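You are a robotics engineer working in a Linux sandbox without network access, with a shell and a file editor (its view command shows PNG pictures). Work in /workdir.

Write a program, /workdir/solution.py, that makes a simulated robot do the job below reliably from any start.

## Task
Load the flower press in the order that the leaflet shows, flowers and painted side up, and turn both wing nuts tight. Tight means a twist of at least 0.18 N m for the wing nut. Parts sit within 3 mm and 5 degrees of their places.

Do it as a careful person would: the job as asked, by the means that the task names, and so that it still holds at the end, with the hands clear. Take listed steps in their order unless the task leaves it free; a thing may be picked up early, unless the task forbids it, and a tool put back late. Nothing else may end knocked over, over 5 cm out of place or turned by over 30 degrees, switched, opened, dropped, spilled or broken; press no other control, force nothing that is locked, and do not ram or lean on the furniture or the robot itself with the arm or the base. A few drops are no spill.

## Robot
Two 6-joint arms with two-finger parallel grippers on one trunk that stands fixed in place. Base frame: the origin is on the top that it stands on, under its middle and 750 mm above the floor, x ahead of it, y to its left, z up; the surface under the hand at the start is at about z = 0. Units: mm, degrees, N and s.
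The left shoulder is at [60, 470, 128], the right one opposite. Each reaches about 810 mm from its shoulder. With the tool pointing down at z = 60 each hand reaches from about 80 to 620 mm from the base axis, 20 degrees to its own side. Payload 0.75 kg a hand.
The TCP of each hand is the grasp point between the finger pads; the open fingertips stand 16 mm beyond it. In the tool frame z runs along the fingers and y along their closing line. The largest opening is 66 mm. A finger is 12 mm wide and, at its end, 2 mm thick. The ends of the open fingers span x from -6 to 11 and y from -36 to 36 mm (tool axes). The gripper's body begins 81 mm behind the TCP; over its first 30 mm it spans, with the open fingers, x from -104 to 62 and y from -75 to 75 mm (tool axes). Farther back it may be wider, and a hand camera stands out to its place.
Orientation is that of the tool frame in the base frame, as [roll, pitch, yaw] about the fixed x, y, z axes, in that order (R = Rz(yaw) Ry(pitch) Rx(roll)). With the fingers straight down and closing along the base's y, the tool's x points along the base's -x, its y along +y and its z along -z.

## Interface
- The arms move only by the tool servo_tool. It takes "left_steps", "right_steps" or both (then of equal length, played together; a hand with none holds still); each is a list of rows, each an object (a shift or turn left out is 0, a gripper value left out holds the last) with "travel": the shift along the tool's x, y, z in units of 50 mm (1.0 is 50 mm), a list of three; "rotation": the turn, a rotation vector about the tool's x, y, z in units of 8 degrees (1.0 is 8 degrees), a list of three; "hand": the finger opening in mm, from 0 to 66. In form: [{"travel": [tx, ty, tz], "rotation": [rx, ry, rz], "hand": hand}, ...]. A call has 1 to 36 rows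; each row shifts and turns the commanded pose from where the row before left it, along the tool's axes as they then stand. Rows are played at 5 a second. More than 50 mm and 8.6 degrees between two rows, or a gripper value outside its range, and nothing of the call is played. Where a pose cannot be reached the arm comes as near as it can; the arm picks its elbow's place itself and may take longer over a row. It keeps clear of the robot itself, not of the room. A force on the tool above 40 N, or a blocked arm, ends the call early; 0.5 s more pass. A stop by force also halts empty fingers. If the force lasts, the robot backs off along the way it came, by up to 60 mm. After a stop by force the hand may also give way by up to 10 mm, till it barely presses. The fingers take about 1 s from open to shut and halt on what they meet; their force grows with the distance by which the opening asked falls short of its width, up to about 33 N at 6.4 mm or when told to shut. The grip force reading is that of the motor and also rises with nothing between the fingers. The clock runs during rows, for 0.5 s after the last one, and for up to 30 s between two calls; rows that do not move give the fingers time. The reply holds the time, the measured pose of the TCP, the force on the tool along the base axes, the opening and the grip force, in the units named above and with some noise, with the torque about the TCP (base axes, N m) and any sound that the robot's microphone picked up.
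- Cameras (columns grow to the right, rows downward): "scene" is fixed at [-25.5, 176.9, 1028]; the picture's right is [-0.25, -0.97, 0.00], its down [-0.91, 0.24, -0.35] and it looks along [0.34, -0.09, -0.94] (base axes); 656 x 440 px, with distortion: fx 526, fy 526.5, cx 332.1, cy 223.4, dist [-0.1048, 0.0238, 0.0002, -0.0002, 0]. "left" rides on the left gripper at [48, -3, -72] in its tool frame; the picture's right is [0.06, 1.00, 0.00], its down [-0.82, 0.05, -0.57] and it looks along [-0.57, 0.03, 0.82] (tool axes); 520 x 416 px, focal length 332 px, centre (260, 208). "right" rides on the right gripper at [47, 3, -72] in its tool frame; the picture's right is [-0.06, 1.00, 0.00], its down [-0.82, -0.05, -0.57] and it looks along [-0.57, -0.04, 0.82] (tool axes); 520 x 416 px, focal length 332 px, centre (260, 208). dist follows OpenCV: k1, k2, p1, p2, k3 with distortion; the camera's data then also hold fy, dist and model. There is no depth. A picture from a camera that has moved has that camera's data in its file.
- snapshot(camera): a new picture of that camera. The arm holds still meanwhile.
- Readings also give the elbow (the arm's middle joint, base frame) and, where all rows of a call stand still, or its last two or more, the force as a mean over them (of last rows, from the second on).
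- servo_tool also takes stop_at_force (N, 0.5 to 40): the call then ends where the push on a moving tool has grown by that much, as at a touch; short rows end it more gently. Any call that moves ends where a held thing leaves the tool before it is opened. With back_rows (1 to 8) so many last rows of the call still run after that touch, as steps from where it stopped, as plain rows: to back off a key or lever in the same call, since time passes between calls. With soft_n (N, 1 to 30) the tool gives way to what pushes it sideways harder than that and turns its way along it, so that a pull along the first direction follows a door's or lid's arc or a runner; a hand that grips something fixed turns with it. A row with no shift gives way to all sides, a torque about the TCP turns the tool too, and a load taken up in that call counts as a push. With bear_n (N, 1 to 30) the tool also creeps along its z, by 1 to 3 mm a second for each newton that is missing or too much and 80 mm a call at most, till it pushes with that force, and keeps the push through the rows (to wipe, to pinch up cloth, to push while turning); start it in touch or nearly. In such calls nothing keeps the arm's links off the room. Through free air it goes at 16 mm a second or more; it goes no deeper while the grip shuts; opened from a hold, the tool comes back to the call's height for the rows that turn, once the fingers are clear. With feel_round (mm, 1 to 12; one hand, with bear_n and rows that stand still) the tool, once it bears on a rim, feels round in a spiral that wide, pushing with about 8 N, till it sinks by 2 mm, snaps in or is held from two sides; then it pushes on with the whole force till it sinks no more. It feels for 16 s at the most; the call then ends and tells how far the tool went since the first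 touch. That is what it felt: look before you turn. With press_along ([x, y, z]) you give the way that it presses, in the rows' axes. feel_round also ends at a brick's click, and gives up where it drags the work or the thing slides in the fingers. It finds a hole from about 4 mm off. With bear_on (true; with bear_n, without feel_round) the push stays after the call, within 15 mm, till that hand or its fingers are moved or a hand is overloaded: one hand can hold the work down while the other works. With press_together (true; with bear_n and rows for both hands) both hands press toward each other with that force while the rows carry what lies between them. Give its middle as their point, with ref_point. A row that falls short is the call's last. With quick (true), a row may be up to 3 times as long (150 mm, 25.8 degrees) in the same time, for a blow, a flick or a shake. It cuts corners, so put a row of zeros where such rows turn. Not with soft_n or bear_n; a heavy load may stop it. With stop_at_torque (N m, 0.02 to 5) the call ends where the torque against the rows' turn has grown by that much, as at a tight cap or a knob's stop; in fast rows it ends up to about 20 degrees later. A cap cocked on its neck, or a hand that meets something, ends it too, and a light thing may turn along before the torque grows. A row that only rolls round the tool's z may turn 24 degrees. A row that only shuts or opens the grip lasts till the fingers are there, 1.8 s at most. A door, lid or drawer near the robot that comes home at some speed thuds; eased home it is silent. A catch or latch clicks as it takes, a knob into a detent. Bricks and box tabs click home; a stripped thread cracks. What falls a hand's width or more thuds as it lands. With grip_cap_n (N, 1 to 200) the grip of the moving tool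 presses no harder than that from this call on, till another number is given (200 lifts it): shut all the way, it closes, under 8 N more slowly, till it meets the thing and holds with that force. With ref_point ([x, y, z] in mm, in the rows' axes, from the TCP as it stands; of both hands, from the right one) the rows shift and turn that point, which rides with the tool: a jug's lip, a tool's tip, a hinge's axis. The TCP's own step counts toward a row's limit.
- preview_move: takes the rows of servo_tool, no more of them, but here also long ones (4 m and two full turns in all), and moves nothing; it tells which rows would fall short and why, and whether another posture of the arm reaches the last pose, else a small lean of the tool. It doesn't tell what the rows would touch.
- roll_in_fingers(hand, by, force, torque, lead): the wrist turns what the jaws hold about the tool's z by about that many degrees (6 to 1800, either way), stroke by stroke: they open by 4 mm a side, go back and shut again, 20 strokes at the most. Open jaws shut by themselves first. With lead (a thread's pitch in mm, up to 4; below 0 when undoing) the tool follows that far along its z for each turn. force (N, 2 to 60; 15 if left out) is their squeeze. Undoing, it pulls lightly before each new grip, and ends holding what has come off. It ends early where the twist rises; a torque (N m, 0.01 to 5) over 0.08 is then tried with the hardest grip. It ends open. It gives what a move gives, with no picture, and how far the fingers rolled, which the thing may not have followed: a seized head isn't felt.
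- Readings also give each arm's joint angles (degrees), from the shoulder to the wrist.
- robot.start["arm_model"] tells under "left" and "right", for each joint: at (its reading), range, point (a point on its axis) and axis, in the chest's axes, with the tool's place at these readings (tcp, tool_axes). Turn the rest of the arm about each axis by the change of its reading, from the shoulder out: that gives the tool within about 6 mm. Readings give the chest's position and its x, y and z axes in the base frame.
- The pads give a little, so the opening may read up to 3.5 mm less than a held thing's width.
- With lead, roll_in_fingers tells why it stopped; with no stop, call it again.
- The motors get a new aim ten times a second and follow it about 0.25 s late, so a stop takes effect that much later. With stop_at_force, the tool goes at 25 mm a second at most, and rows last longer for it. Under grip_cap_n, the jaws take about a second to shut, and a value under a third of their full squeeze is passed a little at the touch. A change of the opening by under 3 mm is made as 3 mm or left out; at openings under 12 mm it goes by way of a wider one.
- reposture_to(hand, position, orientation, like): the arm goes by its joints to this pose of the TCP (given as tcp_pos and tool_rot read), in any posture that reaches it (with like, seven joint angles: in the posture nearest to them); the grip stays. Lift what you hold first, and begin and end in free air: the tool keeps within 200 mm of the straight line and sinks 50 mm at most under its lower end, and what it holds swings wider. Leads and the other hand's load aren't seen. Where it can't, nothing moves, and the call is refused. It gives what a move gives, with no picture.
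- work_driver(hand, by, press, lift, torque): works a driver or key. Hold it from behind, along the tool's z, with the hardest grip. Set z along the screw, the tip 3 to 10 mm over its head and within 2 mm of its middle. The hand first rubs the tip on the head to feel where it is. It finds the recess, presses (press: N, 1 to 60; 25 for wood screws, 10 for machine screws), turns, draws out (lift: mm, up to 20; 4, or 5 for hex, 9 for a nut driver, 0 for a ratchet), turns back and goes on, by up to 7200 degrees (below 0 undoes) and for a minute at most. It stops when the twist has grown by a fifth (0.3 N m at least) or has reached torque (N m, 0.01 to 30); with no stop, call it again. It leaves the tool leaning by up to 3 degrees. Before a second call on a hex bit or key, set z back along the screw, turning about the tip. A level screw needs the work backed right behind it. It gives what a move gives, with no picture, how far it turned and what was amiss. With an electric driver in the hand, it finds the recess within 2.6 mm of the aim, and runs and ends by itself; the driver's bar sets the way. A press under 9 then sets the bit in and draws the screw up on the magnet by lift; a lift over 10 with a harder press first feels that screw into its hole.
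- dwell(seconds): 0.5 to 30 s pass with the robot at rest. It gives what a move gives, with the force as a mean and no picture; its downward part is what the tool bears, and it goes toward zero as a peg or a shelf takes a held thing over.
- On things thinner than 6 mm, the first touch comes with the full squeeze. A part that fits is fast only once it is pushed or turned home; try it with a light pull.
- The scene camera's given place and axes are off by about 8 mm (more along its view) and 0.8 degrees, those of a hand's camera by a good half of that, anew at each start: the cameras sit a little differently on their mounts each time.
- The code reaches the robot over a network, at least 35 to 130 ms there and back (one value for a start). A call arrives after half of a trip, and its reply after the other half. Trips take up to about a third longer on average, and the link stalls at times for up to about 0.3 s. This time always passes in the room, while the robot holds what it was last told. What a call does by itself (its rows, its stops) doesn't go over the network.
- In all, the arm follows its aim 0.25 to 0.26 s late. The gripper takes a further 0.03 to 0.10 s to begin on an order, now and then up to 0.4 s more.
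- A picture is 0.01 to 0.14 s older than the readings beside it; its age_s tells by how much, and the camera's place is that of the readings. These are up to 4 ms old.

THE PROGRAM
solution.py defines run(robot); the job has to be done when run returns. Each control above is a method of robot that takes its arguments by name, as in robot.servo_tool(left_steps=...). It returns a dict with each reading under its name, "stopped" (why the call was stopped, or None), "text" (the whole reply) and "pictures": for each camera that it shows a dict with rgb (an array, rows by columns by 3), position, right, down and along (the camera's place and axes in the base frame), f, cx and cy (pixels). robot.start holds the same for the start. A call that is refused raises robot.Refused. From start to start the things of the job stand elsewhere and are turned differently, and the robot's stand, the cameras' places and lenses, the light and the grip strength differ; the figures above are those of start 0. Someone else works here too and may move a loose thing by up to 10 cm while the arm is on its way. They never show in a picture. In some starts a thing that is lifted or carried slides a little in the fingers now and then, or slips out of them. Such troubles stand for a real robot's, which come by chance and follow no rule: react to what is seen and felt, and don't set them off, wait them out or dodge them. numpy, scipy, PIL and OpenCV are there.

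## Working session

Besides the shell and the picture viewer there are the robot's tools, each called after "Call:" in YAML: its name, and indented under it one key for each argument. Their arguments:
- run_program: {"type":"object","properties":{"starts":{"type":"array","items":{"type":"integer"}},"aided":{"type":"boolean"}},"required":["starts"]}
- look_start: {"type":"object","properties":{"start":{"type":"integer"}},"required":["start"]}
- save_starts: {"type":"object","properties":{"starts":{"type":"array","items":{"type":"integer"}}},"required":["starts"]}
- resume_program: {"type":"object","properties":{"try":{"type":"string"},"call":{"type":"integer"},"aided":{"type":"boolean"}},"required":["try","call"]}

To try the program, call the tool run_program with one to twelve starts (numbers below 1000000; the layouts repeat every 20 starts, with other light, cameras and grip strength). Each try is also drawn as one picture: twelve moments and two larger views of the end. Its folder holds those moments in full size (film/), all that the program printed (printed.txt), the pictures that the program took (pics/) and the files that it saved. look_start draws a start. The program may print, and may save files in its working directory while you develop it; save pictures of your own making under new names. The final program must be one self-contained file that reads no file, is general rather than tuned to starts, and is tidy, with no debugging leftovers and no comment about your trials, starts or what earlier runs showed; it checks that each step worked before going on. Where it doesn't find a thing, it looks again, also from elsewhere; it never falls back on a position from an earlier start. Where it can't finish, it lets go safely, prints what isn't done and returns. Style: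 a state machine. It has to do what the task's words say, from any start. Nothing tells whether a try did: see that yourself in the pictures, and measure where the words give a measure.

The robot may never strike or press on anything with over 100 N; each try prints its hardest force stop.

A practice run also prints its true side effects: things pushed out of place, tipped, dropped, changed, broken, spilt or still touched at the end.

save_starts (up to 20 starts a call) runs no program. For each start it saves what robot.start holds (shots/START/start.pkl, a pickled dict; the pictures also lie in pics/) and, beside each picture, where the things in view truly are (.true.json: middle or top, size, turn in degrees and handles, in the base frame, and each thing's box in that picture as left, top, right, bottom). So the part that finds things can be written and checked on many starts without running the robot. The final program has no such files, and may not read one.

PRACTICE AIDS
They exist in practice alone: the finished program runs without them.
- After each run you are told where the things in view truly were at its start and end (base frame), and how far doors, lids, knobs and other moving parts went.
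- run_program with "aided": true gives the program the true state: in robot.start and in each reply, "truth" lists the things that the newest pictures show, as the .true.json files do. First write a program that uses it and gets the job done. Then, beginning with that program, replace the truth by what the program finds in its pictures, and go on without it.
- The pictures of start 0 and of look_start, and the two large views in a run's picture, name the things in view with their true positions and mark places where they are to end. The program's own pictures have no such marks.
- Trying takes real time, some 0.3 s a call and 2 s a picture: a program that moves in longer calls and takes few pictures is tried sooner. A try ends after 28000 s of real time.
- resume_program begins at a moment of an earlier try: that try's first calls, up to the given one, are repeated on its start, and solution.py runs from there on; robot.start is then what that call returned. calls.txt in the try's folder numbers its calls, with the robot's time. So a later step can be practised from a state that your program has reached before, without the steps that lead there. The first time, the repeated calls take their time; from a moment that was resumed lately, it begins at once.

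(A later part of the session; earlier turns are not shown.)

```bash
cd /workdir && cat src/a_head.py src/b_view.py
```

```text
"""Loads the flower press in the leaflet's order and tightens both wing nuts.

Lengths are in mm, angles in degrees. A pose is a 4 x 4 matrix. "Read" poses are those the motors
report; "true" poses include the joint and camera errors, which each arm measures with its own camera.
"""
import itertools

import cv2
import numpy as np

# Parts
PLATE_LENGTH, PLATE_WIDTH, HOLE_X, HOLE_R = 170.0, 52.0, 68.0, 3.4
THICKNESS = {"card": 4.0, "lavender": 4.0, "fern": 4.0, "daisy": 4.0, "board": 10.0, "spacer": 13.0, "washer": 2.0,
             "nut": 16.5}
RING_RADIUS = {"spacer": 10.0, "washer": 10.8}
RING_BEVEL = {"spacer": 0.75, "washer": 0.3}
BASE_LENGTH, BASE_WIDTH, BASE_TOP, BASE_SIDE = 209.0, 83.3, 14.2, 10.5
BOLT_R, BOLT_TOP = 3.0, 80.0
# A wing nut's frame lies midway between its wing tips, with y along the wings.
HUB_R, HUB_TOP, WING_HALF, NUT_MIDDLE, NUT_SPAN, PITCH = 6.8, -7.2, 1.6, -6.5, 36.8, 1.0
WING = np.array([(6, -14.9), (9.4, -13.9), (17.4, -4.2), (18.4, 0.3), (16.1, 4), (11.9, 4.1), (8.1, -0.4), (5.3, -6.7)])
RAIL_TOP, TRAY_FLOOR = 14.0, 5.0

# Hand, in the tool frame. The finger's outline is given from its inner face at the tip.
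FINGER = np.array([[13.8, 12.4, -10.0], [8.2, 1.8, 16.1], [8.2, 0.2, 16.1], [-1.5, 0.1, 15.9], [-15.8, 4.0, -25.0]])
TIP_X, TIP_Z, OPEN = 3.3, 16.0, 66.0
TRAVEL_Z = 125.0
HAND_BOXES = [((-120, -26, -137), (-40, 26, -92)), ((-25, -78, -97), (25, 78, -71)), ((20, -15, -92), (62, 15, -69)),
              ((-30, -58, -72), (30, 58, -30)), ((-45, -45, -265), (45, 45, -97))]
HAND_POINTS = np.array([point for low, high in HAND_BOXES for point in itertools.product(*np.linspace(low, high, 3).T)])
LEAN_CAMERA_DOWN, LEAN_BRACKET_DOWN = 53.0, 43.0

# The leaflet is a standing tent card. Its frame lies in the middle of its front foot, with x toward its back.
LEAFLET_WIDTH, LEAFLET_HEIGHT, LEAFLET_LEAN = 420.0, 265.0, 28.0

# Both hands reach both bolts from straight above only while the base lies along x at this place.
WORK_X, BASE_GYRATION = 270.0, 105.0
# Places on the bare table where the right hand has room to lean while it stands the wing nuts up.
PARKING = [(125.0, -175.0), (125.0, -265.0)]

# Joint friction: the middle and the half width of the band of commands in which a joint stays put.
BAND_MIDDLE = np.array([0.0, -0.35, 0.15, 0.1, -0.1, 0.0])
BAND = np.array([0.4, 0.7, -0.8, 0.35, 0.5, 0.4])
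SHOULDER = np.eye(6)[1]

X, Y, Z = np.eye(3)
UPSIDE_DOWN = np.diag([-1.0, 1.0, -1.0])


class Trouble(Exception):
    """A step did not work out."""


# ---------------------------------------------------------------- geometry

def rot(vector):
    return cv2.Rodrigues(np.radians(np.asarray(vector, float)))[0]


def rotvec(matrix):
    return np.degrees(cv2.Rodrigues(np.ascontiguousarray(matrix[:3, :3]))[0].ravel())


def frame(rotation=None, position=(0, 0, 0)):
    pose = np.eye(4)
    if rotation is not None:
        pose[:3, :3] = rotation
    pose[:3, 3] = position
    return pose


def shift(x=0.0, y=0.0, z=0.0):
    return frame(None, (x, y, z))


def turn(axis, angle):
    return frame(rot(np.asarray(axis, float) * angle))


def flat(x, y, z, yaw):
    return frame(rot(Z * yaw), (x, y, z))


def twist(six):
    return frame(rot(six[3:]), six[:3])


def untwist(pose):
    return np.r_[pose[:3, 3], rotvec(pose)]


def inv(pose):
    return frame(pose[:3, :3].T, -pose[:3, :3].T @ pose[:3, 3])


def apply(pose, points):
    return np.asarray(points, float) @ pose[:3, :3].T + pose[:3, 3]


def unit(vector):
    return vector / (np.linalg.norm(vector, axis=-1, keepdims=True) + 1e-12)


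def heading(pose):
    return np.degrees(np.arctan2(pose[1, 0], pose[0, 0]))


def tilt(pose):
    return np.degrees(np.arccos(np.clip(pose[2, 2], -1, 1)))


def wrap(angle, period=360.0):
    return (angle + period / 2) % period - period / 2


def levelled(pose, z, near):
    """A pose laid level at height z, and turned by half a turn if that brings its heading closer to near."""
    return flat(*pose[:2, 3], z, near + wrap(heading(pose) - near, 180))


def apart(a, b):
    """Level distance between two poses."""
    return np.linalg.norm(a[:2, 3] - b[:2, 3])


def along_wings(nut, near):
    """The yaw nearest to near at which the fingers close along a nut's wings."""
    return near + wrap(np.degrees(np.arctan2(-nut[0, 1], nut[1, 1])) - near, 180)


def pointing_down(position, yaw, pitch=0.0):
    """A tool pose whose camera faces along the heading yaw; pitch turns its gaze toward the vertical."""
    return frame(rot(Z * yaw) @ rot(Y * pitch) @ UPSIDE_DOWN, position)


def gauss_newton(residuals, x, rounds, step=0.01):
    """Minimises the sum of squares of what residuals(x) gives; returns x and the normal matrix."""
    for _ in range(rounds):
        r = residuals(x)
        jac = np.stack([(residuals(x + e * step) - r) / step for e in np.eye(len(x))], 1)
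        normal = jac.T @ jac + 1e-9 * np.eye(len(x))
        x = x - np.linalg.solve(normal, jac.T @ r)
    return x, normal


class Chain:
    """The kinematics of one arm."""

    MOVING = [0, 1, 3, 4, 5, 6]

    def __init__(self, start, side):
        model = start["arm_model"][side]
        chest = frame(np.array(start["chest axes"]).T, start["chest position"])
        self.home = np.array(model["at"])[self.MOVING]
        self.limits = np.array(model["range"])[self.MOVING]
        self.points = apply(chest, np.array(model["point"])[self.MOVING])
        self.axes = unit(np.array(model["axis"])[self.MOVING] @ chest[:3, :3].T)
        self.tool = read_pose(start, side)
        self.shoulder = self.points[1]

    def forward(self, q):
        """The tool's pose, and each joint's axis and a point on it."""
        pose, axes, points = np.eye(4), [], []
        for axis, point, angle in zip(self.axes, self.points, q - self.home):
            axes.append(pose[:3, :3] @ axis)
            points.append(pose[:3, :3] @ point + pose[:3, 3])
            rotation = rot(axis * angle)
            pose = pose @ frame(rotation, point - rotation @ point)
        return pose @ self.tool, np.array(axes), np.array(points)

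    def pose(self, q):
        return self.forward(q)[0]

    def jacobian(self, q):
        pose, axes, points = self.forward(q)
        return pose, np.vstack([np.radians(np.cross(axes, pose[:3, 3] - points)).T, axes.T])

    def inverse(self, pose, q=None):
        """Joint angles for a pose, elbow up and wrist unflipped unless q says otherwise; None if there are none."""
        seeded = q is not None
        if not seeded:
            q = self.home * [1, 1, 1, 0, 1, 1]
            way, was = pose[:2, 3] - self.shoulder[:2], self.tool[:2, 3] - self.shoulder[:2]
            q[0] += self.axes[0, 2] * wrap(np.degrees(np.arctan2(way[1], way[0]) - np.arctan2(was[1], was[0])))
            rest = self.pose(q)[:3, :3].T @ pose[:3, :3]
            spin = np.degrees(np.arctan2(rest[1, 0] - rest[0, 1], rest[0, 0] + rest[1, 1]))
            q[5] += spin * np.sign(self.axes[5] @ self.tool[:3, 2])
        for _ in range(40):
            now, jac = self.jacobian(q)
            error = np.r_[pose[:3, 3] - now[:3, 3], rotvec(pose[:3, :3] @ now[:3, :3].T)]
            if np.abs(error).max() < 2e-3:
                return q if seeded else np.r_[q[:5], wrap(q[5])]
            change = np.linalg.solve(jac.T @ jac + 1e-6 * np.eye(6), jac.T @ error)
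            q = q + change * min(1.0, 20 / np.abs(change).max())
        return None

    def margin(self, q):
        """Degrees left to the nearest joint limit, stretched elbow or straight wrist."""
        if q is None:
            return -1e3
        return min((q - self.limits[:, 0]).min(), (self.limits[:, 1] - q).min(), q[2] - 12, q[4] - 12)


def read_pose(reply, side):
    roll, pitch, yaw = reply[side + "_tool_rot"]
    return frame(rot(Z * yaw) @ rot(Y * pitch) @ rot(X * roll), reply[side + "_tcp_pos"])


def camera_pose(picture):
    u, _, vt = np.linalg.svd(np.array([picture["right"], picture["down"], picture["along"]], float).T)
    return frame(u @ vt, picture["position"])


# ---------------------------------------------------------------- outlines
# An outline is, for an eye given in the thing's frame: edge points, outward normals and tangents.

def join(*outlines):
    return tuple(np.vstack(parts) for parts in zip(*outlines))


def level_edge(points, normals):
    return points, normals, np.cross(Z, normals)


def slab_outline(eye, length, width, height):
    """The silhouette of a slab with round corners whose top is at z = 0."""
    xs, ys = np.linspace(6 - length / 2, length / 2 - 6, 40), np.linspace(6 - width / 2, width / 2 - 6, 16)
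    points = np.array([(x, s * width / 2, 0) for s in (1, -1) for x in xs]
                      + [(s * length / 2, y, 0) for s in (1, -1) for y in ys])
    normals = np.array([Y * s for s in (1, -1) for _ in xs] + [X * s for s in (1, -1) for _ in ys])
    points[((eye - points) * normals).sum(1) > 0, 2] = -height
    return level_edge(points, normals)


def circle_outline(centre, radius, count=16, eye=None, side=0):
    """A level circle; with an eye, only its near (side 1) or far (side -1) part."""
    angles = np.arange(count) * 2 * np.pi / count
    normals = np.c_[np.cos(angles), np.sin(angles), 0 * angles]
    if side:
        normals = normals[side * (normals @ (eye - centre) - radius) > 0]
    return level_edge(centre + radius * normals, normals)


def rod_outline(eye, centre, radius, low, high, count):
    """The two flanks of an upright cylinder."""
    way = eye[:2] - centre[:2]
    middle, half = np.arctan2(way[1], way[0]), np.arccos(min(1.0, radius / (np.linalg.norm(way) + 1e-6)))
    normals = np.repeat([[np.cos(a), np.sin(a), 0] for a in (middle + half, middle - half)], count, 0)
    points = np.r_[centre[:2], 0] + radius * normals + np.outer(np.tile(np.linspace(low, high, count), 2), Z)
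    return points, normals, np.tile(Z, (2 * count, 1))


def plate_outline(kind):
    def outline(eye):
        return join(slab_outline(eye, PLATE_LENGTH, PLATE_WIDTH, THICKNESS[kind]),
                    circle_outline(X * HOLE_X, HOLE_R), circle_outline(-X * HOLE_X, HOLE_R))
    return outline


def ring_outline(kind):
    """A spacer or a washer whose top is at z = 0."""
    radius, height, bevel = RING_RADIUS[kind], THICKNESS[kind], RING_BEVEL[kind]

    def outline(eye):
        parts = [circle_outline(-bevel * Z, radius, 56, eye, -1), circle_outline((bevel - height) * Z, radius, 56, eye, 1)]
        if kind == "spacer":
            return join(*parts, circle_outline(0 * Z, HOLE_R, 20))
        if np.hypot(*eye[:2]) > 0.3 * eye[2] and eye[2] < 120:
            parts.append(circle_outline(0 * Z, radius - bevel, 56, eye, 1))
        return join(*parts, circle_outline(0 * Z, HOLE_R, 28, eye, 1), circle_outline(-height * Z, HOLE_R, 28, eye, -1))
    return outline


def nut_bodies():
    """The corners of a wing nut's hub and of both its wings."""
    rim = circle_outline(0 * Z, HUB_R, 20)[0]
    wing = np.array([(x, y, z) for y, z in WING for x in (WING_HALF, -WING_HALF)])
    return [np.vstack([rim + Z * (0.3 - THICKNESS["nut"]), rim + Z * (HUB_TOP - 0.3)]), wing, wing * [1, -1, 1]]


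def nut_outline(eye, bodies=nut_bodies()):
    """The silhouette of a wing nut."""
    ahead = unit(Z * NUT_MIDDLE - eye)
    side = unit(np.cross(ahead, X if abs(ahead[0]) < 0.7 else Y))
    axes = np.array([side, np.cross(ahead, side)])

    def seen(points):
        return (points - eye) @ axes.T / ((points - eye) @ ahead)[:, None] * np.linalg.norm(eye)

    hulls = [body[cv2.convexHull(seen(body).astype(np.float32), returnPoints=False).ravel()] for body in bodies]
    parts = []
    for hull in hulls:
        edges = np.roll(hull, -1, 0) - hull
        ends = np.r_[0, np.cumsum(np.linalg.norm(edges @ axes.T, axis=1))]
        along = np.arange(0.5, ends[-1], 1.3)
        edge = np.searchsorted(ends, along) - 1
        points = hull[edge] + ((along - ends[edge]) / np.diff(ends)[edge])[:, None] * edges[edge]
        normals, outside = unit(np.cross(edges[edge], ahead)), np.ones(len(points), bool)
        for other in hulls:
            if other is not hull:
                corners = seen(other)
                inward = unit(np.roll(corners, -1, 0) - corners)[:, ::-1] * [-1, 1]
                outside &= ((seen(points)[:, None] - corners) * inward).sum(2).min(1) < -0.4
        parts.append((points[outside], normals[outside], unit(edges[edge])[outside]))
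    return join(*parts)


def behind_box(eye, points, low, high):
    """Which points a box hides from the eye."""
    ray = points - eye + 1e-9
    a, b = (np.asarray(low) - eye) / ray, (np.asarray(high) - eye) / ray
    enter, leave = np.minimum(a, b).max(1), np.maximum(a, b).min(1)
    return (enter < leave) & (enter < 1) & (leave > 0)


def base_outline(stack, covered=(0.0, 0.0)):
    """The base under plates of this height; covered tells how far other parts reach up each bolt beyond that."""
    def outline(eye):
        parts, top = [slab_outline(eye, BASE_LENGTH, BASE_WIDTH, BASE_SIDE)], BOLT_TOP - BASE_TOP
        for x, extra in zip((HOLE_X, -HOLE_X), covered):
            low = stack + extra + 4
            if low < top - 3:
                parts.append(rod_outline(eye, X * x, BOLT_R, low, top - 2, max(4, int((top - low) / 3))))
                parts.append(circle_outline(np.array([x, 0, top - 0.4]), BOLT_R - 0.1, 24, eye, -1))
        points, normals, tangents = join(*parts)
        half = np.array([PLATE_LENGTH / 2 + 3, PLATE_WIDTH / 2 + 3, 0])
        keep = ~behind_box(eye, points, -half, half + Z * (stack + 1)) | (stack == 0)
        return points[keep], normals[keep], tangents[keep]
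    return outline


def finger_outline(opening):
    def outline(eye):
        parts = []
        for s in (1, -1):
            corners = (FINGER + Y * opening / 2) * [1, s, 1]
            for a, b, count, normal in ((0, 1, 14, X), (2, 3, 10, -Y * s), (3, 4, 16, -Y * s)):
                along = np.linspace(0.1, 0.9, count)[:, None]
                parts.append((corners[a] + along * (corners[b] - corners[a]), np.tile(normal, (count, 1)),
                              np.tile(unit(corners[b] - corners[a]), (count, 1))))
        return join(*parts)
    return outline


# ---------------------------------------------------------------- pictures

# Colours as log(red / green) and log(blue / green) against the table, with how far they may stray.
COLOURS = {
    "tan": (0.135, -0.23, 0.085, 0.125), "tray": (-0.2, -0.16, 0.11, 0.11), "pink": (0.1, 0.04, 0.06, 0.06),
    "blue": (-0.16, 0.12, 0.1, 0.075), "teal": (-0.75, 0.04, 0.5, 0.13), "purple": (0.14, 0.33, 0.16, 0.22),
    "plain": (0.0, 0.0, 0.055, 0.065), "brass": (0.28, -1.2, 0.3, 0.72), "steel": (0.0, 0.06, 0.08, 0.12),
}


class Fit:
    """An outline laid onto a picture: its pose, how well the edges agree, and how firmly they fix the pose."""

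    def __init__(self, pose, share=0.0, count=0, firmness=None):
        self.pose, self.share, self.count, self.firmness = pose, share, count, firmness
< truncated lines 360-504 >
...      jump = np.linalg.norm(self.sample(self.lab, tried + span) - self.sample(self.lab, tried - span), axis=2)
            score = (np.minimum(jump, 14) * self.sees(tried)).sum(1)
            if score.max() > best[0]:
                best = (score.max(), pose @ shift(*offsets[score.argmax()]) @ turn(Z, angle))
        return best[1]

    def fit(self, outline, pose, spread, reaches=(6, 4, 3, 2, 2), prior=None):
        """Refines a pose given in the camera's frame."""
        return fit_outline([(self, np.eye(4))], outline, pose, spread, reaches, prior)

    def locate(self, outline, pose, reach=0, swing=0):
        """Finds a thing that lies level near this pose (base frame)."""
        camera = self.camera
        seen = inv(camera) @ pose
        if reach:
            seen = self.slide(outline, seen, reach, swing)
        doubt = self.arm.doubt
        fit = self.fit(outline, seen, [8, 8, 0.6 * doubt, 0.2 * doubt, 0.2 * doubt, 6],
                       (12, 9, 6, 4, 3, 2, 2) if doubt > 2 else (7, 5, 3, 2, 2))
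        fit.seen, fit.pose = fit.pose, camera @ fit.pose
        return fit

    def held(self, kind, held, spread):
        """The fit of a part between the fingers, near this pose in the tool's frame."""
        prior = inv(self.arm.mount) @ held
        if kind in RING_RADIUS:
            self.free = np.ones_like(self.free)
            outline, reaches = ring_outline(kind), (3, 2, 2)
        else:
            outline, reaches = nut_outline if kind == "nut" else plate_outline(kind), (6, 4, 3, 2, 2)
        starts = [shift(x) for x in (0, 1.2, -1.2, 2.5, -2.5, 4, -4)]
        starts += [shift(x) @ turn(Y, s * spread[4]) for x in (0, 2, -2) for s in (1, -1)]
        fit = max((self.fit(outline, prior @ start, spread, reaches, prior) for start in starts), key=lambda fit: fit.count)
        fit.pose = self.arm.mount @ fit.pose
        return fit

    def clutter(self, pose, gap):
        """How much there is to see where two fingers would come down beside a part, along the y axis of its pose."""
        xs, ys = np.meshgrid(np.arange(-8, 8.1), np.arange(gap, gap + 9.1))
        sides = [self.sample(self.lab, self.pixels(apply(pose, np.dstack([xs, s * ys, 0 * xs])))) for s in (1, -1)]
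        return sum(np.abs(np.gradient(side, axis=(0, 1))).mean() for side in sides)

    def from_above(self, z, scale=2.5, reach=330.0):
        """A grid of points on the level z round the spot looked at, their pixels and which are visible."""
        middle = self.on_level(self.centre - [0, 60], z)
        steps = np.arange(-reach, reach, scale)
        grid = np.dstack([*np.meshgrid(middle[0] + steps, middle[1] + steps), np.full((len(steps),) * 2, z)])
        pixels = self.pixels(grid)
        steep = np.linalg.norm(grid[..., :2] - self.camera[:2, 3], axis=2) < 1.8 * (self.camera[2, 3] - z)
        return grid, pixels, self.sees(pixels) & steep

    def stencil(self, z, layers, period=180, most=4, scale=2.5):
        """Level poses at which coloured boxes match best.

        Each layer is (colour mask, weight, box, box cut out of it), a box being (middle x, length, width).
        """
        grid, pixels, visible = self.from_above(z, scale)
        steps = np.arange(-125, 125.1, scale)
        xs, ys = np.meshgrid(steps, steps)
        maps = [self.sample(layer[0].astype(np.float32), pixels) * visible for layer in layers]
        visible = visible.astype(np.float32)
        best, best_yaw = np.full(visible.shape, -9.0), np.zeros(visible.shape)
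        for yaw in range(0, period, 6):
            c, s = np.cos(np.radians(yaw)), np.sin(np.radians(yaw))
            u, v, score = c * xs + s * ys, c * ys - s * xs, 0
            for image, (_, weight, *boxes) in zip(maps, layers):
                inside = [(abs(u - x) <= length / 2) & (abs(v) <= width / 2) for x, length, width in boxes]
                kernel = (inside[0] & ~inside[1] if len(boxes) > 1 else inside[0]).astype(np.float32)
                kernel /= kernel.sum()
                cover = cv2.filter2D(visible, -1, kernel, borderType=cv2.BORDER_CONSTANT)
                share = cv2.filter2D(image, -1, kernel, borderType=cv2.BORDER_CONSTANT)
                score = score + weight * share / (0.3 + 0.7 * cover)
            best_yaw[score > best] = yaw
            best = np.maximum(best, score)
        found = []
        for _ in range(most):
            at = np.unravel_index(best.argmax(), best.shape)
            found.append((best[at], flat(*grid[at], best_yaw[at])))
            local = apply(inv(found[-1][1]), grid)
            best[(abs(local[..., 0]) < 100) & (abs(local[..., 1]) < 45)] = -9
        return found

    def share(self, mask, pose, length, width):
        """The part of a level box's visible area that the mask covers, and the part that is visible."""
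        xs, ys = np.meshgrid(np.linspace(-length / 2, length / 2, 41), np.linspace(-width / 2, width / 2, 15))
        pixels = self.pixels(apply(pose, np.dstack([xs, ys, 0 * xs])))
        visible = self.sees(pixels)
        return (self.sample(mask.astype(np.float32), pixels) * visible).sum() / max(1, visible.sum()), visible.mean()

    def plate_kind(self, pose):
        """Which plate lies at this pose, by its colours; None if none."""
        shares = {name: self.share(self.colour(name), pose, PLATE_LENGTH - 10, PLATE_WIDTH - 8)[0]
                  for name in ("tan", "pink", "blue", "teal", "purple", "plain")}
        if shares["purple"] > 0.03 and shares["plain"] > 0.35:
            return "lavender"
        for name, kind, least in (("tan", "card", 0.7), ("teal", "board", 0.4), ("blue", "daisy", 0.3),
                                  ("pink", "fern", 0.3)):
            if shares[name] > least:
                return kind
        return None

    def plates(self, kind):
        """Fits of all plates of this kind in view, whether on the tray's rails or lower down."""
        whole, around = (0, PLATE_LENGTH, PLATE_WIDTH), (0, PLATE_LENGTH + 24, PLATE_WIDTH + 24)
        if kind == "lavender":
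            mask = self.colour("purple")
            body = mask | self.colour("plain")
            layers = [(mask, 1.2, (31, 50, 28)), (body, 0.4, whole), (body, -0.3, around, whole)]
        else:
            mask = self.colour({"card": "tan", "fern": "pink", "daisy": "blue", "board": "teal"}[kind])
            layers = [(mask, 1, (0, PLATE_LENGTH, PLATE_WIDTH), (0, 110, 30)), (mask, -1, around, whole)]
        if mask.sum() < 100:
            return []
        fits = []
        for level in (RAIL_TOP, 0.0):
            z = level + THICKNESS[kind]
            for score, pose in self.stencil(z, layers, 360 if kind == "lavender" else 180, 4 if kind == "card" else 1):
                if score > 0.4 and all(apart(pose, other.pose) > 35 for other in fits):
                    fit = self.locate(plate_outline(kind), pose, 8, 6)
                    if fit.good(count=50) and self.plate_kind(fit.pose) == kind:
                        fits.append(fit)
            if fits and kind != "card":
                break
        return fits

    def base(self, stack, covered):
        """The fit of the press's base, if it is in view."""
        mask, whole = self.colour("tan"), (0, BASE_LENGTH + 4, BASE_WIDTH + 4)
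        around = (0, BASE_LENGTH + 34, BASE_WIDTH + 34)
        layers = [(mask, 1, whole, (0, PLATE_LENGTH, PLATE_WIDTH)), (mask | self.colour("tray"), -1, around, whole)]
        for score, pose in self.stencil(BASE_TOP - 3, layers, most=2):
            if score > 0.35:
                fit = self.locate(base_outline(stack, covered), shift(z=3) @ pose, 10, 6)
                if fit.good():
                    return fit
        return None


    def rings(self, kind, z):
        """Fits of the spacers or washers in view whose tops lie at about this height."""
        grid, pixels, visible = self.from_above(z, 1.0, 230.0)
        lab, radius = self.sample(self.lab, pixels), RING_RADIUS[kind]
        tint = self.sample(self.colour("tan" if kind == "spacer" else "steel").astype(np.float32), pixels) * visible
        face, rim, bore = np.zeros((3, *visible.shape), np.float32)
        for angle in np.arange(12) * np.pi / 6:
            def at(image, distance):
                return np.roll(image, np.round(distance * np.array([np.sin(angle), np.cos(angle)])).astype(int), (0, 1))
            face += at(tint, 7) / 12
            rim += np.minimum(np.linalg.norm(at(lab, radius + 2.5) - at(lab, radius - 2.5), axis=2) / 9, 1) / 12
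            bore += np.minimum(np.linalg.norm(at(lab, 6) - at(lab, 2), axis=2) / 12, 1) / 12
        score, fits = face * rim * bore, []
        while score.max() > 0.3 and len(fits) < 6:
            spot = grid[np.unravel_index(score.argmax(), score.shape)]
            score[np.linalg.norm(grid - spot, axis=2) < 16] = 0
            fit = self.fit(ring_outline(kind), inv(self.camera) @ shift(*spot), (3, 3, 3, 1, 1, 1), (4, 3, 2, 2))
            fit.pose = self.camera @ fit.pose
            fits.append(fit)
        return fits

    def brassiness(self):
        """From 0 to 1, how much each pixel looks like brass; a glaring highlight may be."""
        yellow = np.clip((-self.blue - 0.3) / 0.3, 0, 1) * (self.red > -0.08) * (self.bright > 0.12)
        return np.maximum(yellow, 0.6 * np.clip((self.bright - 1.0) / 0.1, 0, 1)).astype(np.float32)

    def brass_spots(self):
        """Places on the table where there is about a nut's worth of brass."""
        grid, pixels, visible = self.from_above(8.0, 2.0, 260.0)
        brass = self.sample(self.colour("brass").astype(np.float32), pixels) * visible
        amount = 4 * cv2.filter2D(brass, -1, cv2.getStructuringElement(cv2.MORPH_ELLIPSE, (25, 25)).astype(np.float32))
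        spots = []
        while amount.max() > 45 and len(spots) < 5:
            near = np.linalg.norm(grid - grid[np.unravel_index(amount.argmax(), amount.shape)], axis=2) < 25
            spots.append(np.average(grid[near], 0, brass[near] + 1e-6))
            amount[np.linalg.norm(grid - spots[-1], axis=2) < 42] = 0
        return spots

    def nut_guesses(self, spot, most=8):
        """Poses of a nut near a spot whose silhouettes best match the brass in the picture."""
        image, into, guesses = cv2.GaussianBlur(self.brassiness(), (0, 0), 1.0), inv(self.camera), []
        grid = np.arange(-12, 12.1, 1.5)
        offsets = np.array([(x, y, 0) for x in grid for y in grid])
        moved = self.pixels(spot + offsets) - self.pixels(spot)
        for lean, period in ((0, 180), (25, 360), (75, 360), (95, 360), (114, 360)):
            for yaw in range(0, period, 10):
                pose = flat(*spot, yaw) @ turn(Y, lean) @ shift(z=-NUT_MIDDLE)
                _, pixels, across = self.trace(nut_outline, into @ pose)
                tried = pixels + moved[:, None]
                if len(pixels) > 40:
                    score = (self.sample(image, tried - 2.5 * across) - self.sample(image, tried + 2.5 * across)).sum(1)
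                    guesses.append((score.max() / (len(pixels) + 30), shift(*offsets[score.argmax()]) @ pose))
        return [pose for _, pose in sorted(guesses, key=lambda guess: -guess[0])[:most]]


def locate_nut(views, guesses):
    """The best fit of a loose wing nut, from these guesses at its pose."""
    fits = [triangulate(views, nut_outline, pose, (6, 6, 6, 10, 15, 10), (9, 6, 4, 3, 3, 2)) for pose in guesses]
    return max(fits, key=lambda fit: fit.share, default=Fit(None))


# ---------------------------------------------------------------- the leaflet

# The plates as the leaflet draws them: log(red / green), log(blue / green) and brightness against the paper.
DRAWN = {"card": (0.17, -0.42, 0.8), "lavender": (0.03, -0.04, 0.93), "fern": (0.13, -0.06, 0.77),
         "daisy": (-0.06, 0.08, 0.87), "board": (-0.25, -0.13, 0.55)}


def stroke(y, height, length, slope=0.0):
    """Points along a line on the leaflet's sheet, given by its middle, in the leaflet's frame."""
    along = np.linspace(-length / 2, length / 2, 14)
    return apply(turn(Y, LEAFLET_LEAN), np.c_[0 * along, y + along, height + slope * along])


def locate_leaflet(views):
    """The leaflet's pose, found by its two drawings of the finished press, and how well they match (0 to 1)."""
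    teal = np.vstack([stroke(-143, 38, 80), stroke(-143, 57, 80), stroke(-22, 53, 70, 0.25)])
    brown = np.vstack([stroke(-143, 29, 100), stroke(-143, 66, 100), stroke(-15, 29, 80, 0.24)])
    paper = np.vstack([stroke(-143, 16, 100), stroke(-143, 79, 100), stroke(-15, 14, 80, 0.24)])
    layers = []
    for view in views:
        tints = [np.clip(-view.red / 0.3, 0, 1), np.clip(-view.blue / 0.35, 0, 1) * (view.red > 0)]
        layers += [(view, image.astype(np.float32), points)
                   for image, points in zip(tints + [1 - np.maximum(*tints)], (teal, brown, paper))]

    def search(middle, reach, step):
        xs, ys, yaws = (np.arange(m - r, m + r + 0.1, s) for m, r, s in zip(middle, reach, step))
        places, best = np.array([(x, y, 0) for x in xs for y in ys]), (-1, middle)
        for yaw in yaws:
            hits, seen = np.zeros((2, len(layers), len(places)))
            for i, (view, image, points) in enumerate(layers):
                pixels = view.pixels(apply(turn(Z, yaw), points) + places[:, None])
                visible = view.sees(pixels)
                hits[i], seen[i] = (view.sample(image, pixels) * visible).mean(1), visible.mean(1)
            hits, seen = (values.reshape(-1, 3, len(places)).sum(0) for values in (hits, seen))
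            score = (hits / np.maximum(seen, 0.9)).prod(0) ** (1 / 3)
            best = max(best, (score.max(), (*places[score.argmax(), :2], yaw)))
        return best

    score, (x, y, yaw) = search(search((550, 20, 0), (102, 228, 16), (6, 8, 8))[1], (9, 9, 6), (1.5, 1.5, 1))
    return flat(x, y, 0, yaw), score


def read_leaflet(views, leaflet):
    """The plates that panels 2 to 9 show, in order; None if they are not plain to see."""
    order = []
    for panel in range(1, 9):
        y, height = 161 - 79.5 * (panel % 5), 226.5 - 85 * (panel // 5)
        plate = np.array([stroke(y, height + up, 40, 0.25) for up in (-2, 0, 2, 4)])
        paper = np.array([stroke(y, height + 19, 24), stroke(y + 12, height - 30, 24)])
        colours = []
        for view in views:
            pixels = [view.pixels(apply(leaflet, points)) for points in (plate, paper)]
            if all(view.sees(patch).all() for patch in pixels):
                drawn, white = (view.sample(view.rgb, patch).mean((0, 1)) for patch in pixels)
                red, green, blue = drawn / white
                colours.append((np.log(red / green), np.log(blue / green), max(red, green, blue)))
        if not colours:
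            return None
        DEBUG.append(np.mean(colours, 0))
        order.append(min(DRAWN, key=lambda kind: np.linalg.norm((np.mean(colours, 0) - DRAWN[kind]) * [1, 1, 0.5])))
    return order if sorted(order) == sorted(["card"] * 3 + list(DRAWN)) else None
DEBUG=[]
```

```bash
cd /workdir && sed -n 135,295p src/b_view.py
```

```text
# Colours as log(red / green) and log(blue / green) against the table, with how far they may stray.
COLOURS = {
    "tan": (0.135, -0.23, 0.085, 0.125), "tray": (-0.2, -0.16, 0.11, 0.11), "pink": (0.1, 0.04, 0.06, 0.06),
    "blue": (-0.16, 0.12, 0.1, 0.075), "teal": (-0.75, 0.04, 0.5, 0.13), "purple": (0.14, 0.33, 0.16, 0.22),
    "plain": (0.0, 0.0, 0.055, 0.065), "brass": (0.28, -1.2, 0.3, 0.72), "steel": (0.0, 0.06, 0.08, 0.12),
}


class Fit:
    """An outline laid onto a picture: its pose, how well the edges agree, and how firmly they fix the pose."""

    def __init__(self, pose, share=0.0, count=0, firmness=None):
        self.pose, self.share, self.count, self.firmness = pose, share, count, firmness

    def good(self, share=0.62, count=40):
        return self.share >= share and self.count >= count


def fit_outline(sights, outline, pose, spread, reaches=(6, 4, 3, 2, 2), prior=None):
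    """Refines a pose on the edges of one or more views; it stays within about spread of the prior.

    Each sight is a view and the transform that takes the pose into that view's camera frame.
    """
    prior = pose if prior is None else prior
    x, spread = untwist(inv(prior) @ pose), np.asarray(spread, float)
    for reach in reaches:
        traces, found = [], []
        for view, into in sights:
            points, pixels, across = view.trace(outline, into @ prior @ twist(x))
            if len(points) < 10:
                return Fit(prior)
            offset, strength = view.edges(pixels, across, reach)
            traces.append((view, into @ prior, points, pixels + offset[:, None] * across, across))
            found = np.r_[found, strength > 1.0]

        def misses(x):
            return np.concatenate([((view.project(apply(start @ twist(x), points)) - targets) * across).sum(1)
                                   for view, start, points, targets, across in traces])

        for _ in range(3):
            weight = found / (1 + (misses(x) / (0.3 * reach)) ** 2) / max(0.7, reach / 4)
            x, normal = gauss_newton(lambda x: np.r_[weight * misses(x), x / spread], x, 1)
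    agree = found * (np.abs(misses(x)) < 0.45 * max(2, reaches[-1]))
    return Fit(prior @ twist(x), agree.mean(), agree.sum(), normal - np.diag(spread ** -2.0))


def triangulate(views, outline, pose, spread, reaches):
    """Refines a pose in the base frame on several views at once."""
    return fit_outline([(view, inv(view.camera)) for view in views], outline, pose, spread, reaches)


class View:
    """One picture from a hand's camera, evened out in brightness and colour."""

    def __init__(self, arm, picture, opening):
        self.arm, self.opening = arm, opening
        self.f = picture["f"]
        self.centre = np.array([picture["cx"], picture["cy"]]) - 0.5
        self.q = arm.chain.inverse(camera_pose(picture) @ inv(arm.nominal_mount), arm.q)
        self.raw = picture["rgb"]
        self.height, self.width = self.raw.shape[:2]
        self.develop()

    def develop(self):
        self.free = self.free_of_fingers()
        rgb = self.raw.astype(np.float32) + 1
        clipped = np.clip((rgb.min(2, keepdims=True) - 235) / 20, 0, 1)
        rgb = rgb / (self.arm.white * (1 - clipped) + clipped).astype(np.float32)
        self.rgb = rgb / np.float32(np.percentile(rgb.max(2)[self.free], 80) / 0.82)
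        lab = cv2.cvtColor(np.clip(self.rgb / 1.15, 0, 1), cv2.COLOR_RGB2Lab) * np.float32([0.65, 1.1, 1.1])
        self.lab = cv2.GaussianBlur(lab, (0, 0), 0.7)
        smooth = cv2.GaussianBlur(self.rgb, (0, 0), 0.9) + 0.01
        self.red, self.blue = np.log(smooth[..., 0] / smooth[..., 1]), np.log(smooth[..., 2] / smooth[..., 1])
        self.bright = smooth.max(2)

    @property
    def tool(self):
        return self.arm.true_pose(self.q)

    @property
    def camera(self):
        return self.tool @ self.arm.mount

    def project(self, points):
        """Pixels of points given in the camera's frame."""
        return points[..., :2] / np.maximum(points[..., 2:], 1.0) * self.f + self.centre

    def pixels(self, points):
        """Pixels of points given in the base frame."""
        return self.project(apply(inv(self.camera), points))

    def on_level(self, pixels, z):
        """Where the rays through these pixels meet the height z."""
        camera = self.camera
        offsets = (np.asarray(pixels, float) - self.centre) / self.f
        rays = np.concatenate([offsets, np.ones_like(offsets[..., :1])], -1) @ camera[:3, :3].T
        return camera[:3, 3] + rays * ((z - camera[2, 3]) / np.minimum(rays[..., 2:], -1e-3))

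    def free_of_fingers(self):
        mask = np.zeros((self.height, self.width), np.uint8)
        for s in (1, -1):
            root = FINGER[3] + 1.9 * (FINGER[4] - FINGER[3])
            corners = np.vstack([FINGER[0] + Y * 70, FINGER, root, root + Y * 70]) + Y * self.opening / 2
            pixels = self.project(apply(inv(self.arm.mount), corners * [1, s, 1]))
            cv2.fillPoly(mask, [np.round(pixels).astype(np.int32)], 1)
        return cv2.dilate(mask, np.ones((7, 7), np.uint8)) == 0

    def sees(self, pixels, border=3):
        col, row = np.round(pixels[..., 0]).astype(int), np.round(pixels[..., 1]).astype(int)
        inside = (col >= border) & (col < self.width - border) & (row >= border) & (row < self.height - border)
        return inside & self.free[np.clip(row, 0, self.height - 1), np.clip(col, 0, self.width - 1)]

    def colour(self, name):
        red, blue, red_range, blue_range = COLOURS[name]
        near = ((self.red - red) / red_range) ** 2 + ((self.blue - blue) / blue_range) ** 2 < 1
        return near & (self.bright > (0.15 if name == "brass" else 0.3)) & self.free

    @staticmethod
    def sample(image, pixels):
        pixels = pixels.astype(np.float32)
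        return cv2.remap(image, pixels[..., 0], pixels[..., 1], cv2.INTER_LINEAR, borderMode=cv2.BORDER_REPLICATE)

    def trace(self, outline, pose):
        """The visible points of an outline at this pose in the camera's frame, their pixels and their normals."""
        points, normals, tangents = outline(inv(pose)[:3, 3])
        seen = apply(pose, points)
        pixels = self.project(seen)
        across = unit((self.project(apply(pose, points + 0.1 * tangents)) - pixels)[:, ::-1] * [1, -1])
        across *= np.sign(((self.project(apply(pose, points + 0.1 * normals)) - pixels) * across).sum(1))[:, None]
        keep = self.sees(pixels) & (seen[:, 2] > 20)
        return points[keep], pixels[keep], across[keep]

    def edges(self, pixels, across, reach):
        """How far the likeliest edge lies along each normal, and its strength."""
        steps = np.arange(-reach - 1, reach + 1.01, 0.5)
        along = across[:, ::-1] * [1, -1]
        line = pixels[:, None] + steps[:, None] * across[:, None]
        profile = sum(self.sample(self.lab, line + k * along[:, None]) for k in (-1, 0, 1)) / 3
        slope = np.linalg.norm(profile[:, 2:] - profile[:, :-2], axis=2)
        steps, inner = steps[2:-2], slope[:, 1:-1]
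        peaks = (inner >= slope[:, 2:]) & (inner >= slope[:, :-2]) & self.sees(line[:, 2:-2], 1)
        score = peaks * inner * np.exp(-0.5 * (steps / reach) ** 2)
        rows, best = np.arange(len(pixels)), score.argmax(1)
        a, b, c = slope[rows, best], slope[rows, best + 1], slope[rows, best + 2]
        return steps[best] + np.clip(0.25 * (a - c) / np.minimum(a - 2 * b + c, -1e-6), -0.5, 0.5), score.max(1)

    def slide(self, outline, pose, reach, swing, step=2.0):
        """Tries shifts and turns of a pose (camera frame) within its own plane for the best-matching edges."""
        points, pixels, across = self.trace(outline, pose)
        if len(points) < 10:
            return pose
        grid = np.arange(-reach, reach + 0.01, step)
        offsets = np.array([(x, y, 0) for x in grid for y in grid])
        best = (-1, pose)
        for angle in np.arange(-swing, swing + 0.01, step):
            tried = self.project(apply(pose, apply(turn(Z, angle), points) + offsets[:, None]))
            span = across * max(1.5, 0.6 * step * self.f / pose[2, 3])
            jump = np.linalg.norm(self.sample(self.lab, tried + span) - self.sample(self.lab, tried - span), axis=2)
            score = (np.minimum(jump, 14) * self.sees(tried)).sum(1)
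            if score.max() > best[0]:
                best = (score.max(), pose @ shift(*offsets[score.argmax()]) @ turn(Z, angle))
```

```bash
cd /workdir && cat src/c_arm.py src/d_hand.py
```

```text
# ---------------------------------------------------------------- arms

class Link:
    """The robot, and its latest readings."""

    def __init__(self, robot):
        self.robot, self.reply, self.leaflet = robot, robot.start, None

    def servo(self, **arguments):
        self.reply = self.robot.servo_tool(**arguments)
        return self.reply["stopped"]

    def clear(self, points, margin):
        """Whether all these points keep this far from the leaflet."""
        if self.leaflet is None:
            return True
        x, y, z = np.atleast_2d(apply(inv(self.leaflet), points)).T
        behind = x > z * np.tan(np.radians(LEAFLET_LEAN)) - margin
        return not (behind & (abs(y) < LEAFLET_WIDTH / 2 + margin) & (z < LEAFLET_HEIGHT + margin)).any()

    def picture(self, side):
        return self.robot.snapshot(camera=side)["pictures"][side]


class Arm:
    """One arm with its camera. It takes true poses and keeps track of the pose last commanded."""

    # The errors: six joint offsets, the sag of shoulder and elbow, the camera's shift and turn on its mount.
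    ERROR_SPREAD = np.array([0.7, 1.0, 1.0, 3.0, 3.0, 3.0, 0.5, 0.5, 4.0, 4.0, 8.0, 0.4, 0.4, 0.4])

    def __init__(self, link, side):
        start = link.robot.start
        self.link, self.side, self.sign = link, side, 1 if side == "left" else -1
        self.chain = Chain(start, side)
        self.aim, self.adrift = self.chain.tool.copy(), False
        self.q = self.chain.home.copy()
        self.nominal_mount = inv(self.chain.tool) @ camera_pose(start["pictures"][side])
        self.errors, self.doubt = np.zeros(14), 15.0
        self.white = np.ones(3, np.float32)
        self.finger_fit, self.sightings = None, []

    # Where the arm is

    @property
    def mount(self):
        return self.nominal_mount @ twist(self.errors[8:])

    def joint_errors(self, q):
        _, _, points = self.chain.forward(q)
        reach = np.linalg.norm(points[4, :2] - points[[1, 2], :2], axis=1)
        return self.errors[:6] + np.r_[0, self.errors[6:8] * (reach - 330) / 330, 0, 0, 0]

    def true_pose(self, q):
        return self.chain.pose(q + self.joint_errors(q))

    def solve(self, pose, near=None):
        """The joint readings at which the tool truly has this pose; None if out of reach."""
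        q = self.chain.inverse(pose, near)
        return None if q is None else q - self.joint_errors(q - self.errors[:6])

    def reaches(self, pose, margin=3.0):
        return self.link.clear(apply(pose, HAND_POINTS), 12) and self.chain.margin(self.solve(pose)) > margin

    @property
    def pose(self):
        return self.true_pose(self.q)

    @property
    def opening(self):
        return self.link.reply[self.side + "_gripper_width"]

    def outward(self, position):
        """The heading from the shoulder to a place: the wrist's roll is at its middle there."""
        way = np.asarray(position)[:2] - self.chain.shoulder[:2]
        return np.degrees(np.arctan2(way[1], way[0]))

    # Moving

    def rows(self, poses, step, swing):
        rows = []
        for pose in poses:
            way, about = pose[:3, 3] - self.aim[:3, 3], rotvec(inv(self.aim) @ pose)
            count = int(max(1, np.ceil(np.linalg.norm(way) / step), np.ceil(np.linalg.norm(about) / swing)))
            for _ in range(count):
                travel = self.aim[:3, :3].T @ way / count
                rows.append({"travel": (travel / 50).tolist(), "rotation": (about / count / 8).tolist()})
                self.aim = self.aim @ frame(rot(about / count), travel)
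        return rows

    def play(self, rows, **options):
        """Plays rows; returns why they were stopped, or None."""
        stopped = None
        while rows and not stopped:
            stopped = self.link.servo(**{self.side + "_steps": rows[:36]}, **options)
            rows = rows[36:]
        reply = self.link.reply
        self.q = self.chain.inverse(read_pose(reply, self.side), np.array(reply[self.side + "_joint angles"])[Chain.MOVING])
        if stopped:
            self.aim, self.adrift = self.chain.pose(self.q + BAND_MIDDLE), True
        return stopped

    def follow(self, joints, step=48.0, swing=8.4, rest=0, hand=None, **options):
        """Commands these joint readings in turn, each allowing for the middle of the friction band."""
        rows = self.rows([self.chain.pose(q + BAND_MIDDLE) for q in joints], step, swing) + [{} for _ in range(rest)]
        if hand is not None:
            rows[0]["hand"] = hand
        return self.play(rows, **options)

    def line(self, start, pose, step):
        """Joint readings along a straight line from the readings start to a true pose."""
        goal = self.solve(pose)
        if self.chain.margin(goal) < 0:
            raise Trouble(f"the {self.side} hand cannot reach {np.round(pose[:3, 3])}")
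        a, b = self.chain.pose(start), self.chain.pose(goal)
        count = int(max(1, np.ceil(np.linalg.norm(b[:3, 3] - a[:3, 3]) / step), np.ceil(np.abs(goal - start).max() / 9),
                        np.ceil(np.linalg.norm(rotvec(inv(a) @ b)) / 7.5)))
        path = []
        for t in np.arange(1, count + 1) / count:
            between = start + t * (goal - start)
            q = self.chain.inverse(frame(self.chain.pose(between)[:3, :3], a[:3, 3] + t * (b - a)[:3, 3]), between)
            path.append(between if self.chain.margin(q) < 0 else q)
        return path

    def path(self, poses, step):
        path = [self.q]
        for pose in poses:
            path += self.line(path[-1], pose, step)
        return path[1:]

    def move(self, *poses, step=35.0, **options):
        return self.follow(self.path(poses, step), **options)

    def raised(self, pose, height):
        """A pose lifted to this height, and drawn toward the shoulder as far as the reach requires."""
        pose = shift(z=height - pose[2, 3]) @ pose
        inward = unit((self.chain.shoulder - pose[:3, 3]) * [1, 1, 0])
        return next((shift(*inward * way) @ pose for way in range(0, 120, 8)
                     if self.reaches(shift(*inward * way) @ pose)), pose)

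    def travel(self, pose, height=TRAVEL_Z, **options):
        """Goes to a pose by way of a height that clears the bolts, and round the leaflet."""
        ways = [self.raised(end, height) for end in (self.pose, pose) if end[2, 3] < height - 15]
        if not all(self.link.clear(apply(self.true_pose(q), HAND_POINTS), 10) for q in self.path(ways + [pose], 35)):
            start, end = (self.raised(end, max(height, end[2, 3])) for end in (self.pose, pose))
            ways = [start, *(shift(min(0, 410 - way[0, 3])) @ way for way in (start, end)), end]
        if self.move(*ways, pose, **options):
            raise Trouble(f"the {self.side} arm was stopped on its way")
        if self.adrift and pose[2, 3] > 95:
            self.anchor()

    @staticmethod
    def shaking(q, count=12):
        """A dying quiver of all joints, which leaves each near the middle of its friction band."""
        return [q + size * BAND for size in np.linspace(3.2, 1.0, count) * (-1) ** np.arange(count)] + [q]

    def hover(self, pose, within, lever=0.0, rounds=4):
        """Shakes the arm to rest at a pose in free air; returns the joint command that holds it there.

        It goes on till the miss, in the tool's axes, is small against within (x, y, z); a degree of yaw counts
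        as lever millimetres.
        """
        goal, bias = self.solve(pose), np.zeros(6)
        path = self.line(self.q, pose, 20.0)
        for count in range(1, rounds + 1):
            command = goal + bias
            if self.follow(path + self.shaking(command), rest=1):
                raise Trouble(f"the {self.side} arm was stopped while lining up")
            miss = untwist(inv(pose) @ self.pose)
            if np.linalg.norm(miss[:3] / within) + lever * abs(miss[5]) / within[1] < 1:
                break
            path, bias = [], bias + (goal - self.q) / count
        return command

    def down(self, q):
        """The turn of the shoulder alone that lowers the tool by a millimetre; the other joints stay put in it."""
        return -SHOULDER / self.chain.jacobian(q)[1][2, 1]

    def sink(self, command, way, quiver=0.0, rows=12):
        """Lowers the tool by the shoulder from where this command holds it; returns the new command.

        A quiver of the other joints lets a held part find its way sideways.
        """
        end = command + SHOULDER * (self.q + BAND - command) + way * self.down(self.q)
        path = [command + t * (end - command) + quiver * (t > 0.3) * (-1) ** i * BAND * (1 - SHOULDER)
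                for i, t in enumerate(np.arange(1, rows + 1) / rows)]
        self.follow(path + [end])
        return end

    def rise(self, command, way):
        """Lifts the tool by the shoulder alone."""
        end = command + SHOULDER * (self.q - BAND - command) - way * self.down(self.q)
        self.follow([command + t * (end - command) for t in (0.25, 0.5, 0.75, 1.0)], rest=1)

    def touch_down(self, pose, rise, within):
        """Lines up this far above a pose and lowers the tool into it; returns how far it stays above."""
        goal = self.solve(pose)
        command = self.hover(self.true_pose(goal - rise * self.down(goal)), within)
        for more in (0.0, 2.0, 4.0):
            left = (self.pose - pose)[2, 3]
            if left > 0.7:
                command = self.sink(command, min(left + more, rise + 6), rows=2 + int(left / 4))
        return (self.pose - pose)[2, 3]

    def anchor(self):
        """Makes the commanded pose known again after a call that was stopped."""
        read = self.chain.pose(self.q)
        angles = [np.arctan2(read[2, 1], read[2, 2]), -np.arcsin(read[2, 0]), np.arctan2(read[1, 0], read[0, 0])]
        try:
            self.link.reply = self.link.robot.reposture_to(
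                hand=self.side, position=read[:3, 3].tolist(), orientation=np.degrees(angles).tolist(),
                like=self.link.reply[self.side + "_joint angles"])
            self.aim, self.adrift = read, False
        except self.link.robot.Refused:
            pass

    def roll(self, angle, step=22.5):
        """Rows that turn the tool about its own axis; a positive angle does a nut up."""
        count = int(np.ceil(abs(angle) / step))
        self.aim = self.aim @ turn(Z, angle)
        return [{"rotation": [0, 0, angle / count / 8]} for _ in range(count)]

    def grip(self, opening, force=200):
        self.play([{"hand": float(opening)}, {}, {}], grip_cap_n=force)
        return self.opening

    # Seeing

    def look(self):
        return View(self, self.link.picture(self.side), self.opening)

    def gaze(self, spot, yaw, distance, pitch=25.0, lead=0.2):
        """The tool pose from which the camera sees a spot, lead (radians) above the picture's middle."""
        pose = pointing_down((0, 0, 0), yaw, pitch)
        return shift(*(np.asarray(spot) - apply(pose @ self.mount, unit(Z - lead * Y) * distance))) @ pose

    def measure_fingers(self, view):
        """Finds the camera's place on its mount, and its white, from open fingers over the bare table."""
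        grey = cv2.GaussianBlur(view.raw.max(2).astype(np.float32), (0, 0), 1.0)
        light = np.percentile(grey, 75)
        view.free = np.ones_like(view.free)
        view.lab = np.dstack([np.minimum(grey / light, 0.7) * 60, 0 * grey, 0 * grey]).astype(np.float32)
        outline, best = finger_outline(view.opening), (-np.inf, None)
        grid = np.arange(-13, 13.1, 0.7)
        offsets = np.array([(x, y, 0) for x in grid for y in grid])
        for depth in range(-26, 27, 2):
            pose = shift(z=depth) @ inv(self.nominal_mount)
            points, _, across = view.trace(outline, pose)
            tried = view.project(apply(pose, points) + offsets[:, None])
            rise = view.sample(view.lab, tried + 3 * across) - view.sample(view.lab, tried - 3 * across)
            score = rise[..., 0].sum(1)
            best = max(best, (score.max(), shift(*offsets[score.argmax()]) @ pose), key=lambda entry: entry[0])
        fit = view.fit(outline, best[1], [9, 9, 9, 0.4, 0.4, 0.4])
        if not fit.good(0.7):
            return False
        self.finger_fit = fit
        self.errors[8:] = untwist(inv(self.nominal_mount) @ inv(fit.pose))
        pixels = view.raw[view.free_of_fingers() & (grey > 0.75 * light)].astype(np.float32) + 1
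        ratios = pixels / pixels[:, 1:2]
        plain = (abs(np.log(ratios[:, 0])) < 0.13) & (abs(np.log(ratios[:, 2])) < 0.14)
        unclipped = plain & (pixels.max(1) < 254)
        self.white = np.median(ratios[unclipped if unclipped.sum() > 3000 else plain], 0)
        return True

    def note(self, view, name, z, fit):
        """Keeps a sighting of a thing that lies level at height z, for calibrate()."""
        slack = np.linalg.inv(fit.firmness + 1e-4 * np.eye(6)) + np.diag([0.15] * 3 + [0.05] * 3) ** 2
        self.sightings.append((view.q, name, z, fit.seen, np.linalg.cholesky(np.linalg.inv(slack)).T))

    def calibrate(self):
        """Fits the arm's errors to all sightings; returns the things' poses and the typical misfit."""
        places = {}
        for q, name, z, seen, _ in self.sightings:
            pose = self.true_pose(q) @ self.mount @ seen
            places.setdefault(name, flat(*pose[:2, 3], z, heading(pose)))
        names = list(places)
        finger_weight = np.linalg.cholesky(np.linalg.inv(
            np.linalg.inv(self.finger_fit.firmness + 1e-4 * np.eye(6)) + np.diag([0.4] * 3 + [0.3] * 3) ** 2)).T

        def placed(x):
            return {name: places[name] @ flat(*x[14 + 3 * i:16 + 3 * i], 0, x[16 + 3 * i]) for i, name in enumerate(names)}

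        def misfits(x):
            self.errors, poses, cameras, out = x[:14], placed(x), {}, []
            mount = self.mount
            for q, name, _, seen, weight in self.sightings:
                if id(q) not in cameras:
                    cameras[id(q)] = self.true_pose(q) @ mount
                error = untwist(inv(cameras[id(q)] @ seen) @ poses[name])
                if abs(error[5]) > 90 or np.abs(error[3:]).max() > 90:
                    error = untwist(inv(cameras[id(q)] @ seen) @ poses[name] @ turn(Z, 180))
                out.append(weight @ error)
            return np.array(out)

        def residuals(x):
            body = (misfits(x) * trust[:, None]).ravel()
            fingers = finger_weight @ untwist(inv(self.finger_fit.pose) @ inv(self.mount))
            return np.r_[body, fingers, (x[:14] - usual) / self.ERROR_SPREAD, x[14:] / 100]

        usual = np.r_[self.errors[0], np.zeros(13)]
        x, trust = np.r_[self.errors, np.zeros(3 * len(names))], np.ones(len(self.sightings))
        for _ in range(5):
            x, _ = gauss_newton(residuals, x, 1)
            sizes = np.linalg.norm(misfits(x), axis=1)
            trust = 1 / np.sqrt(1 + (sizes / max(4.0, 1.5 * np.median(sizes))) ** 2)
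        return placed(x), np.median(sizes)


# ---------------------------------------------------------------- what a hand knows

class Hand(Arm):
    """An arm and the poses of the plates as its own camera has found them."""

    def __init__(self, link, side, kinds):
        super().__init__(link, side)
        self.kinds, self.things = kinds, {}
        self.other, self.hearsay = None, np.eye(4)

    def stand_by(self):
        """Goes to the pose beside the work place from which this hand watches while the other one works."""
        pose = pointing_down((WORK_X, self.sign * 205, 200), -self.sign * 90)
        if np.abs(untwist(inv(pose) @ self.pose)).max() > 15:
            self.travel(pose, hand=OPEN, rest=2)

    def find_fingers(self):
        for x, y in ((150, 170), (110, 200), (130, 140), (180, 120)):
            self.travel(pointing_down((x, self.sign * y, 130), 0, 20), hand=OPEN, rest=2)
            if self.measure_fingers(self.look()):
                return
        raise Trouble(f"the {self.side} camera does not see its fingers")

    def view_from(self, spot, yaw, distance, pitch=20.0, lean=0.0):
        """Looks at a spot, more aslant than asked if the reach requires it; None if even that fails."""
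        spot = np.asarray(spot, float)
        for less in range(0, 41, 5):
            pose = self.gaze(spot, yaw, distance, pitch - less)
            pose = shift(*spot) @ turn(rot(Z * yaw) @ X, lean) @ shift(*-spot) @ pose
            if self.reaches(pose, 8):
                self.travel(pose, rest=2)
                return self.look()
        return None

    def take_stock(self, view, search):
        """Notes the plates on the tray in a view, and calibrates the arm on them."""
        if search:
            found = [(kind, fit) for kind in self.kinds for fit in view.plates(kind) if fit.pose[0, 3] < 520]
        else:
            found = [(kind, view.locate(plate_outline(kind), pose, 8, 4)) for (kind, _), pose in self.things.items()
                     if view.share(view.free, pose, PLATE_LENGTH, PLATE_WIDTH)[1] > 0.6]
        for kind, fit in found:
            if fit.good(0.7, 50):
                name = next((name for name, pose in self.things.items() if name[0] == kind
                             and apart(pose, fit.pose) < 35), (kind, len(self.sightings)))
                self.note(view, name, RAIL_TOP + THICKNESS[kind], fit)
        if self.sightings:
            self.things = self.calibrate()[0]
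            self.doubt = max(1.0, 15 / len({id(sighting[0]) for sighting in self.sightings}) ** 1.5)

    def survey(self):
        self.find_fingers()
        tray = np.array([340.0, self.sign * 275, 15])
        views = [(0, 340, 25, 0), (-60, 290, 20, 8), (60, 290, 20, -8), (120, 250, 5, 8), (0, 250, 0, 0), (-120, 250, 5, -8)]
        for count, (swing, distance, pitch, lean) in enumerate(views):
            view = self.view_from(tray, self.outward(tray) + swing, distance, pitch, lean)
            if view:
                self.take_stock(view, search=count < 3)

    def swivelled(self, angle):
        """The move that a turn of the whole arm about its first joint gives to all it has seen."""
        foot = self.chain.points[0]
        return shift(*foot) @ turn(self.chain.axes[0], angle) @ shift(*-foot)
```

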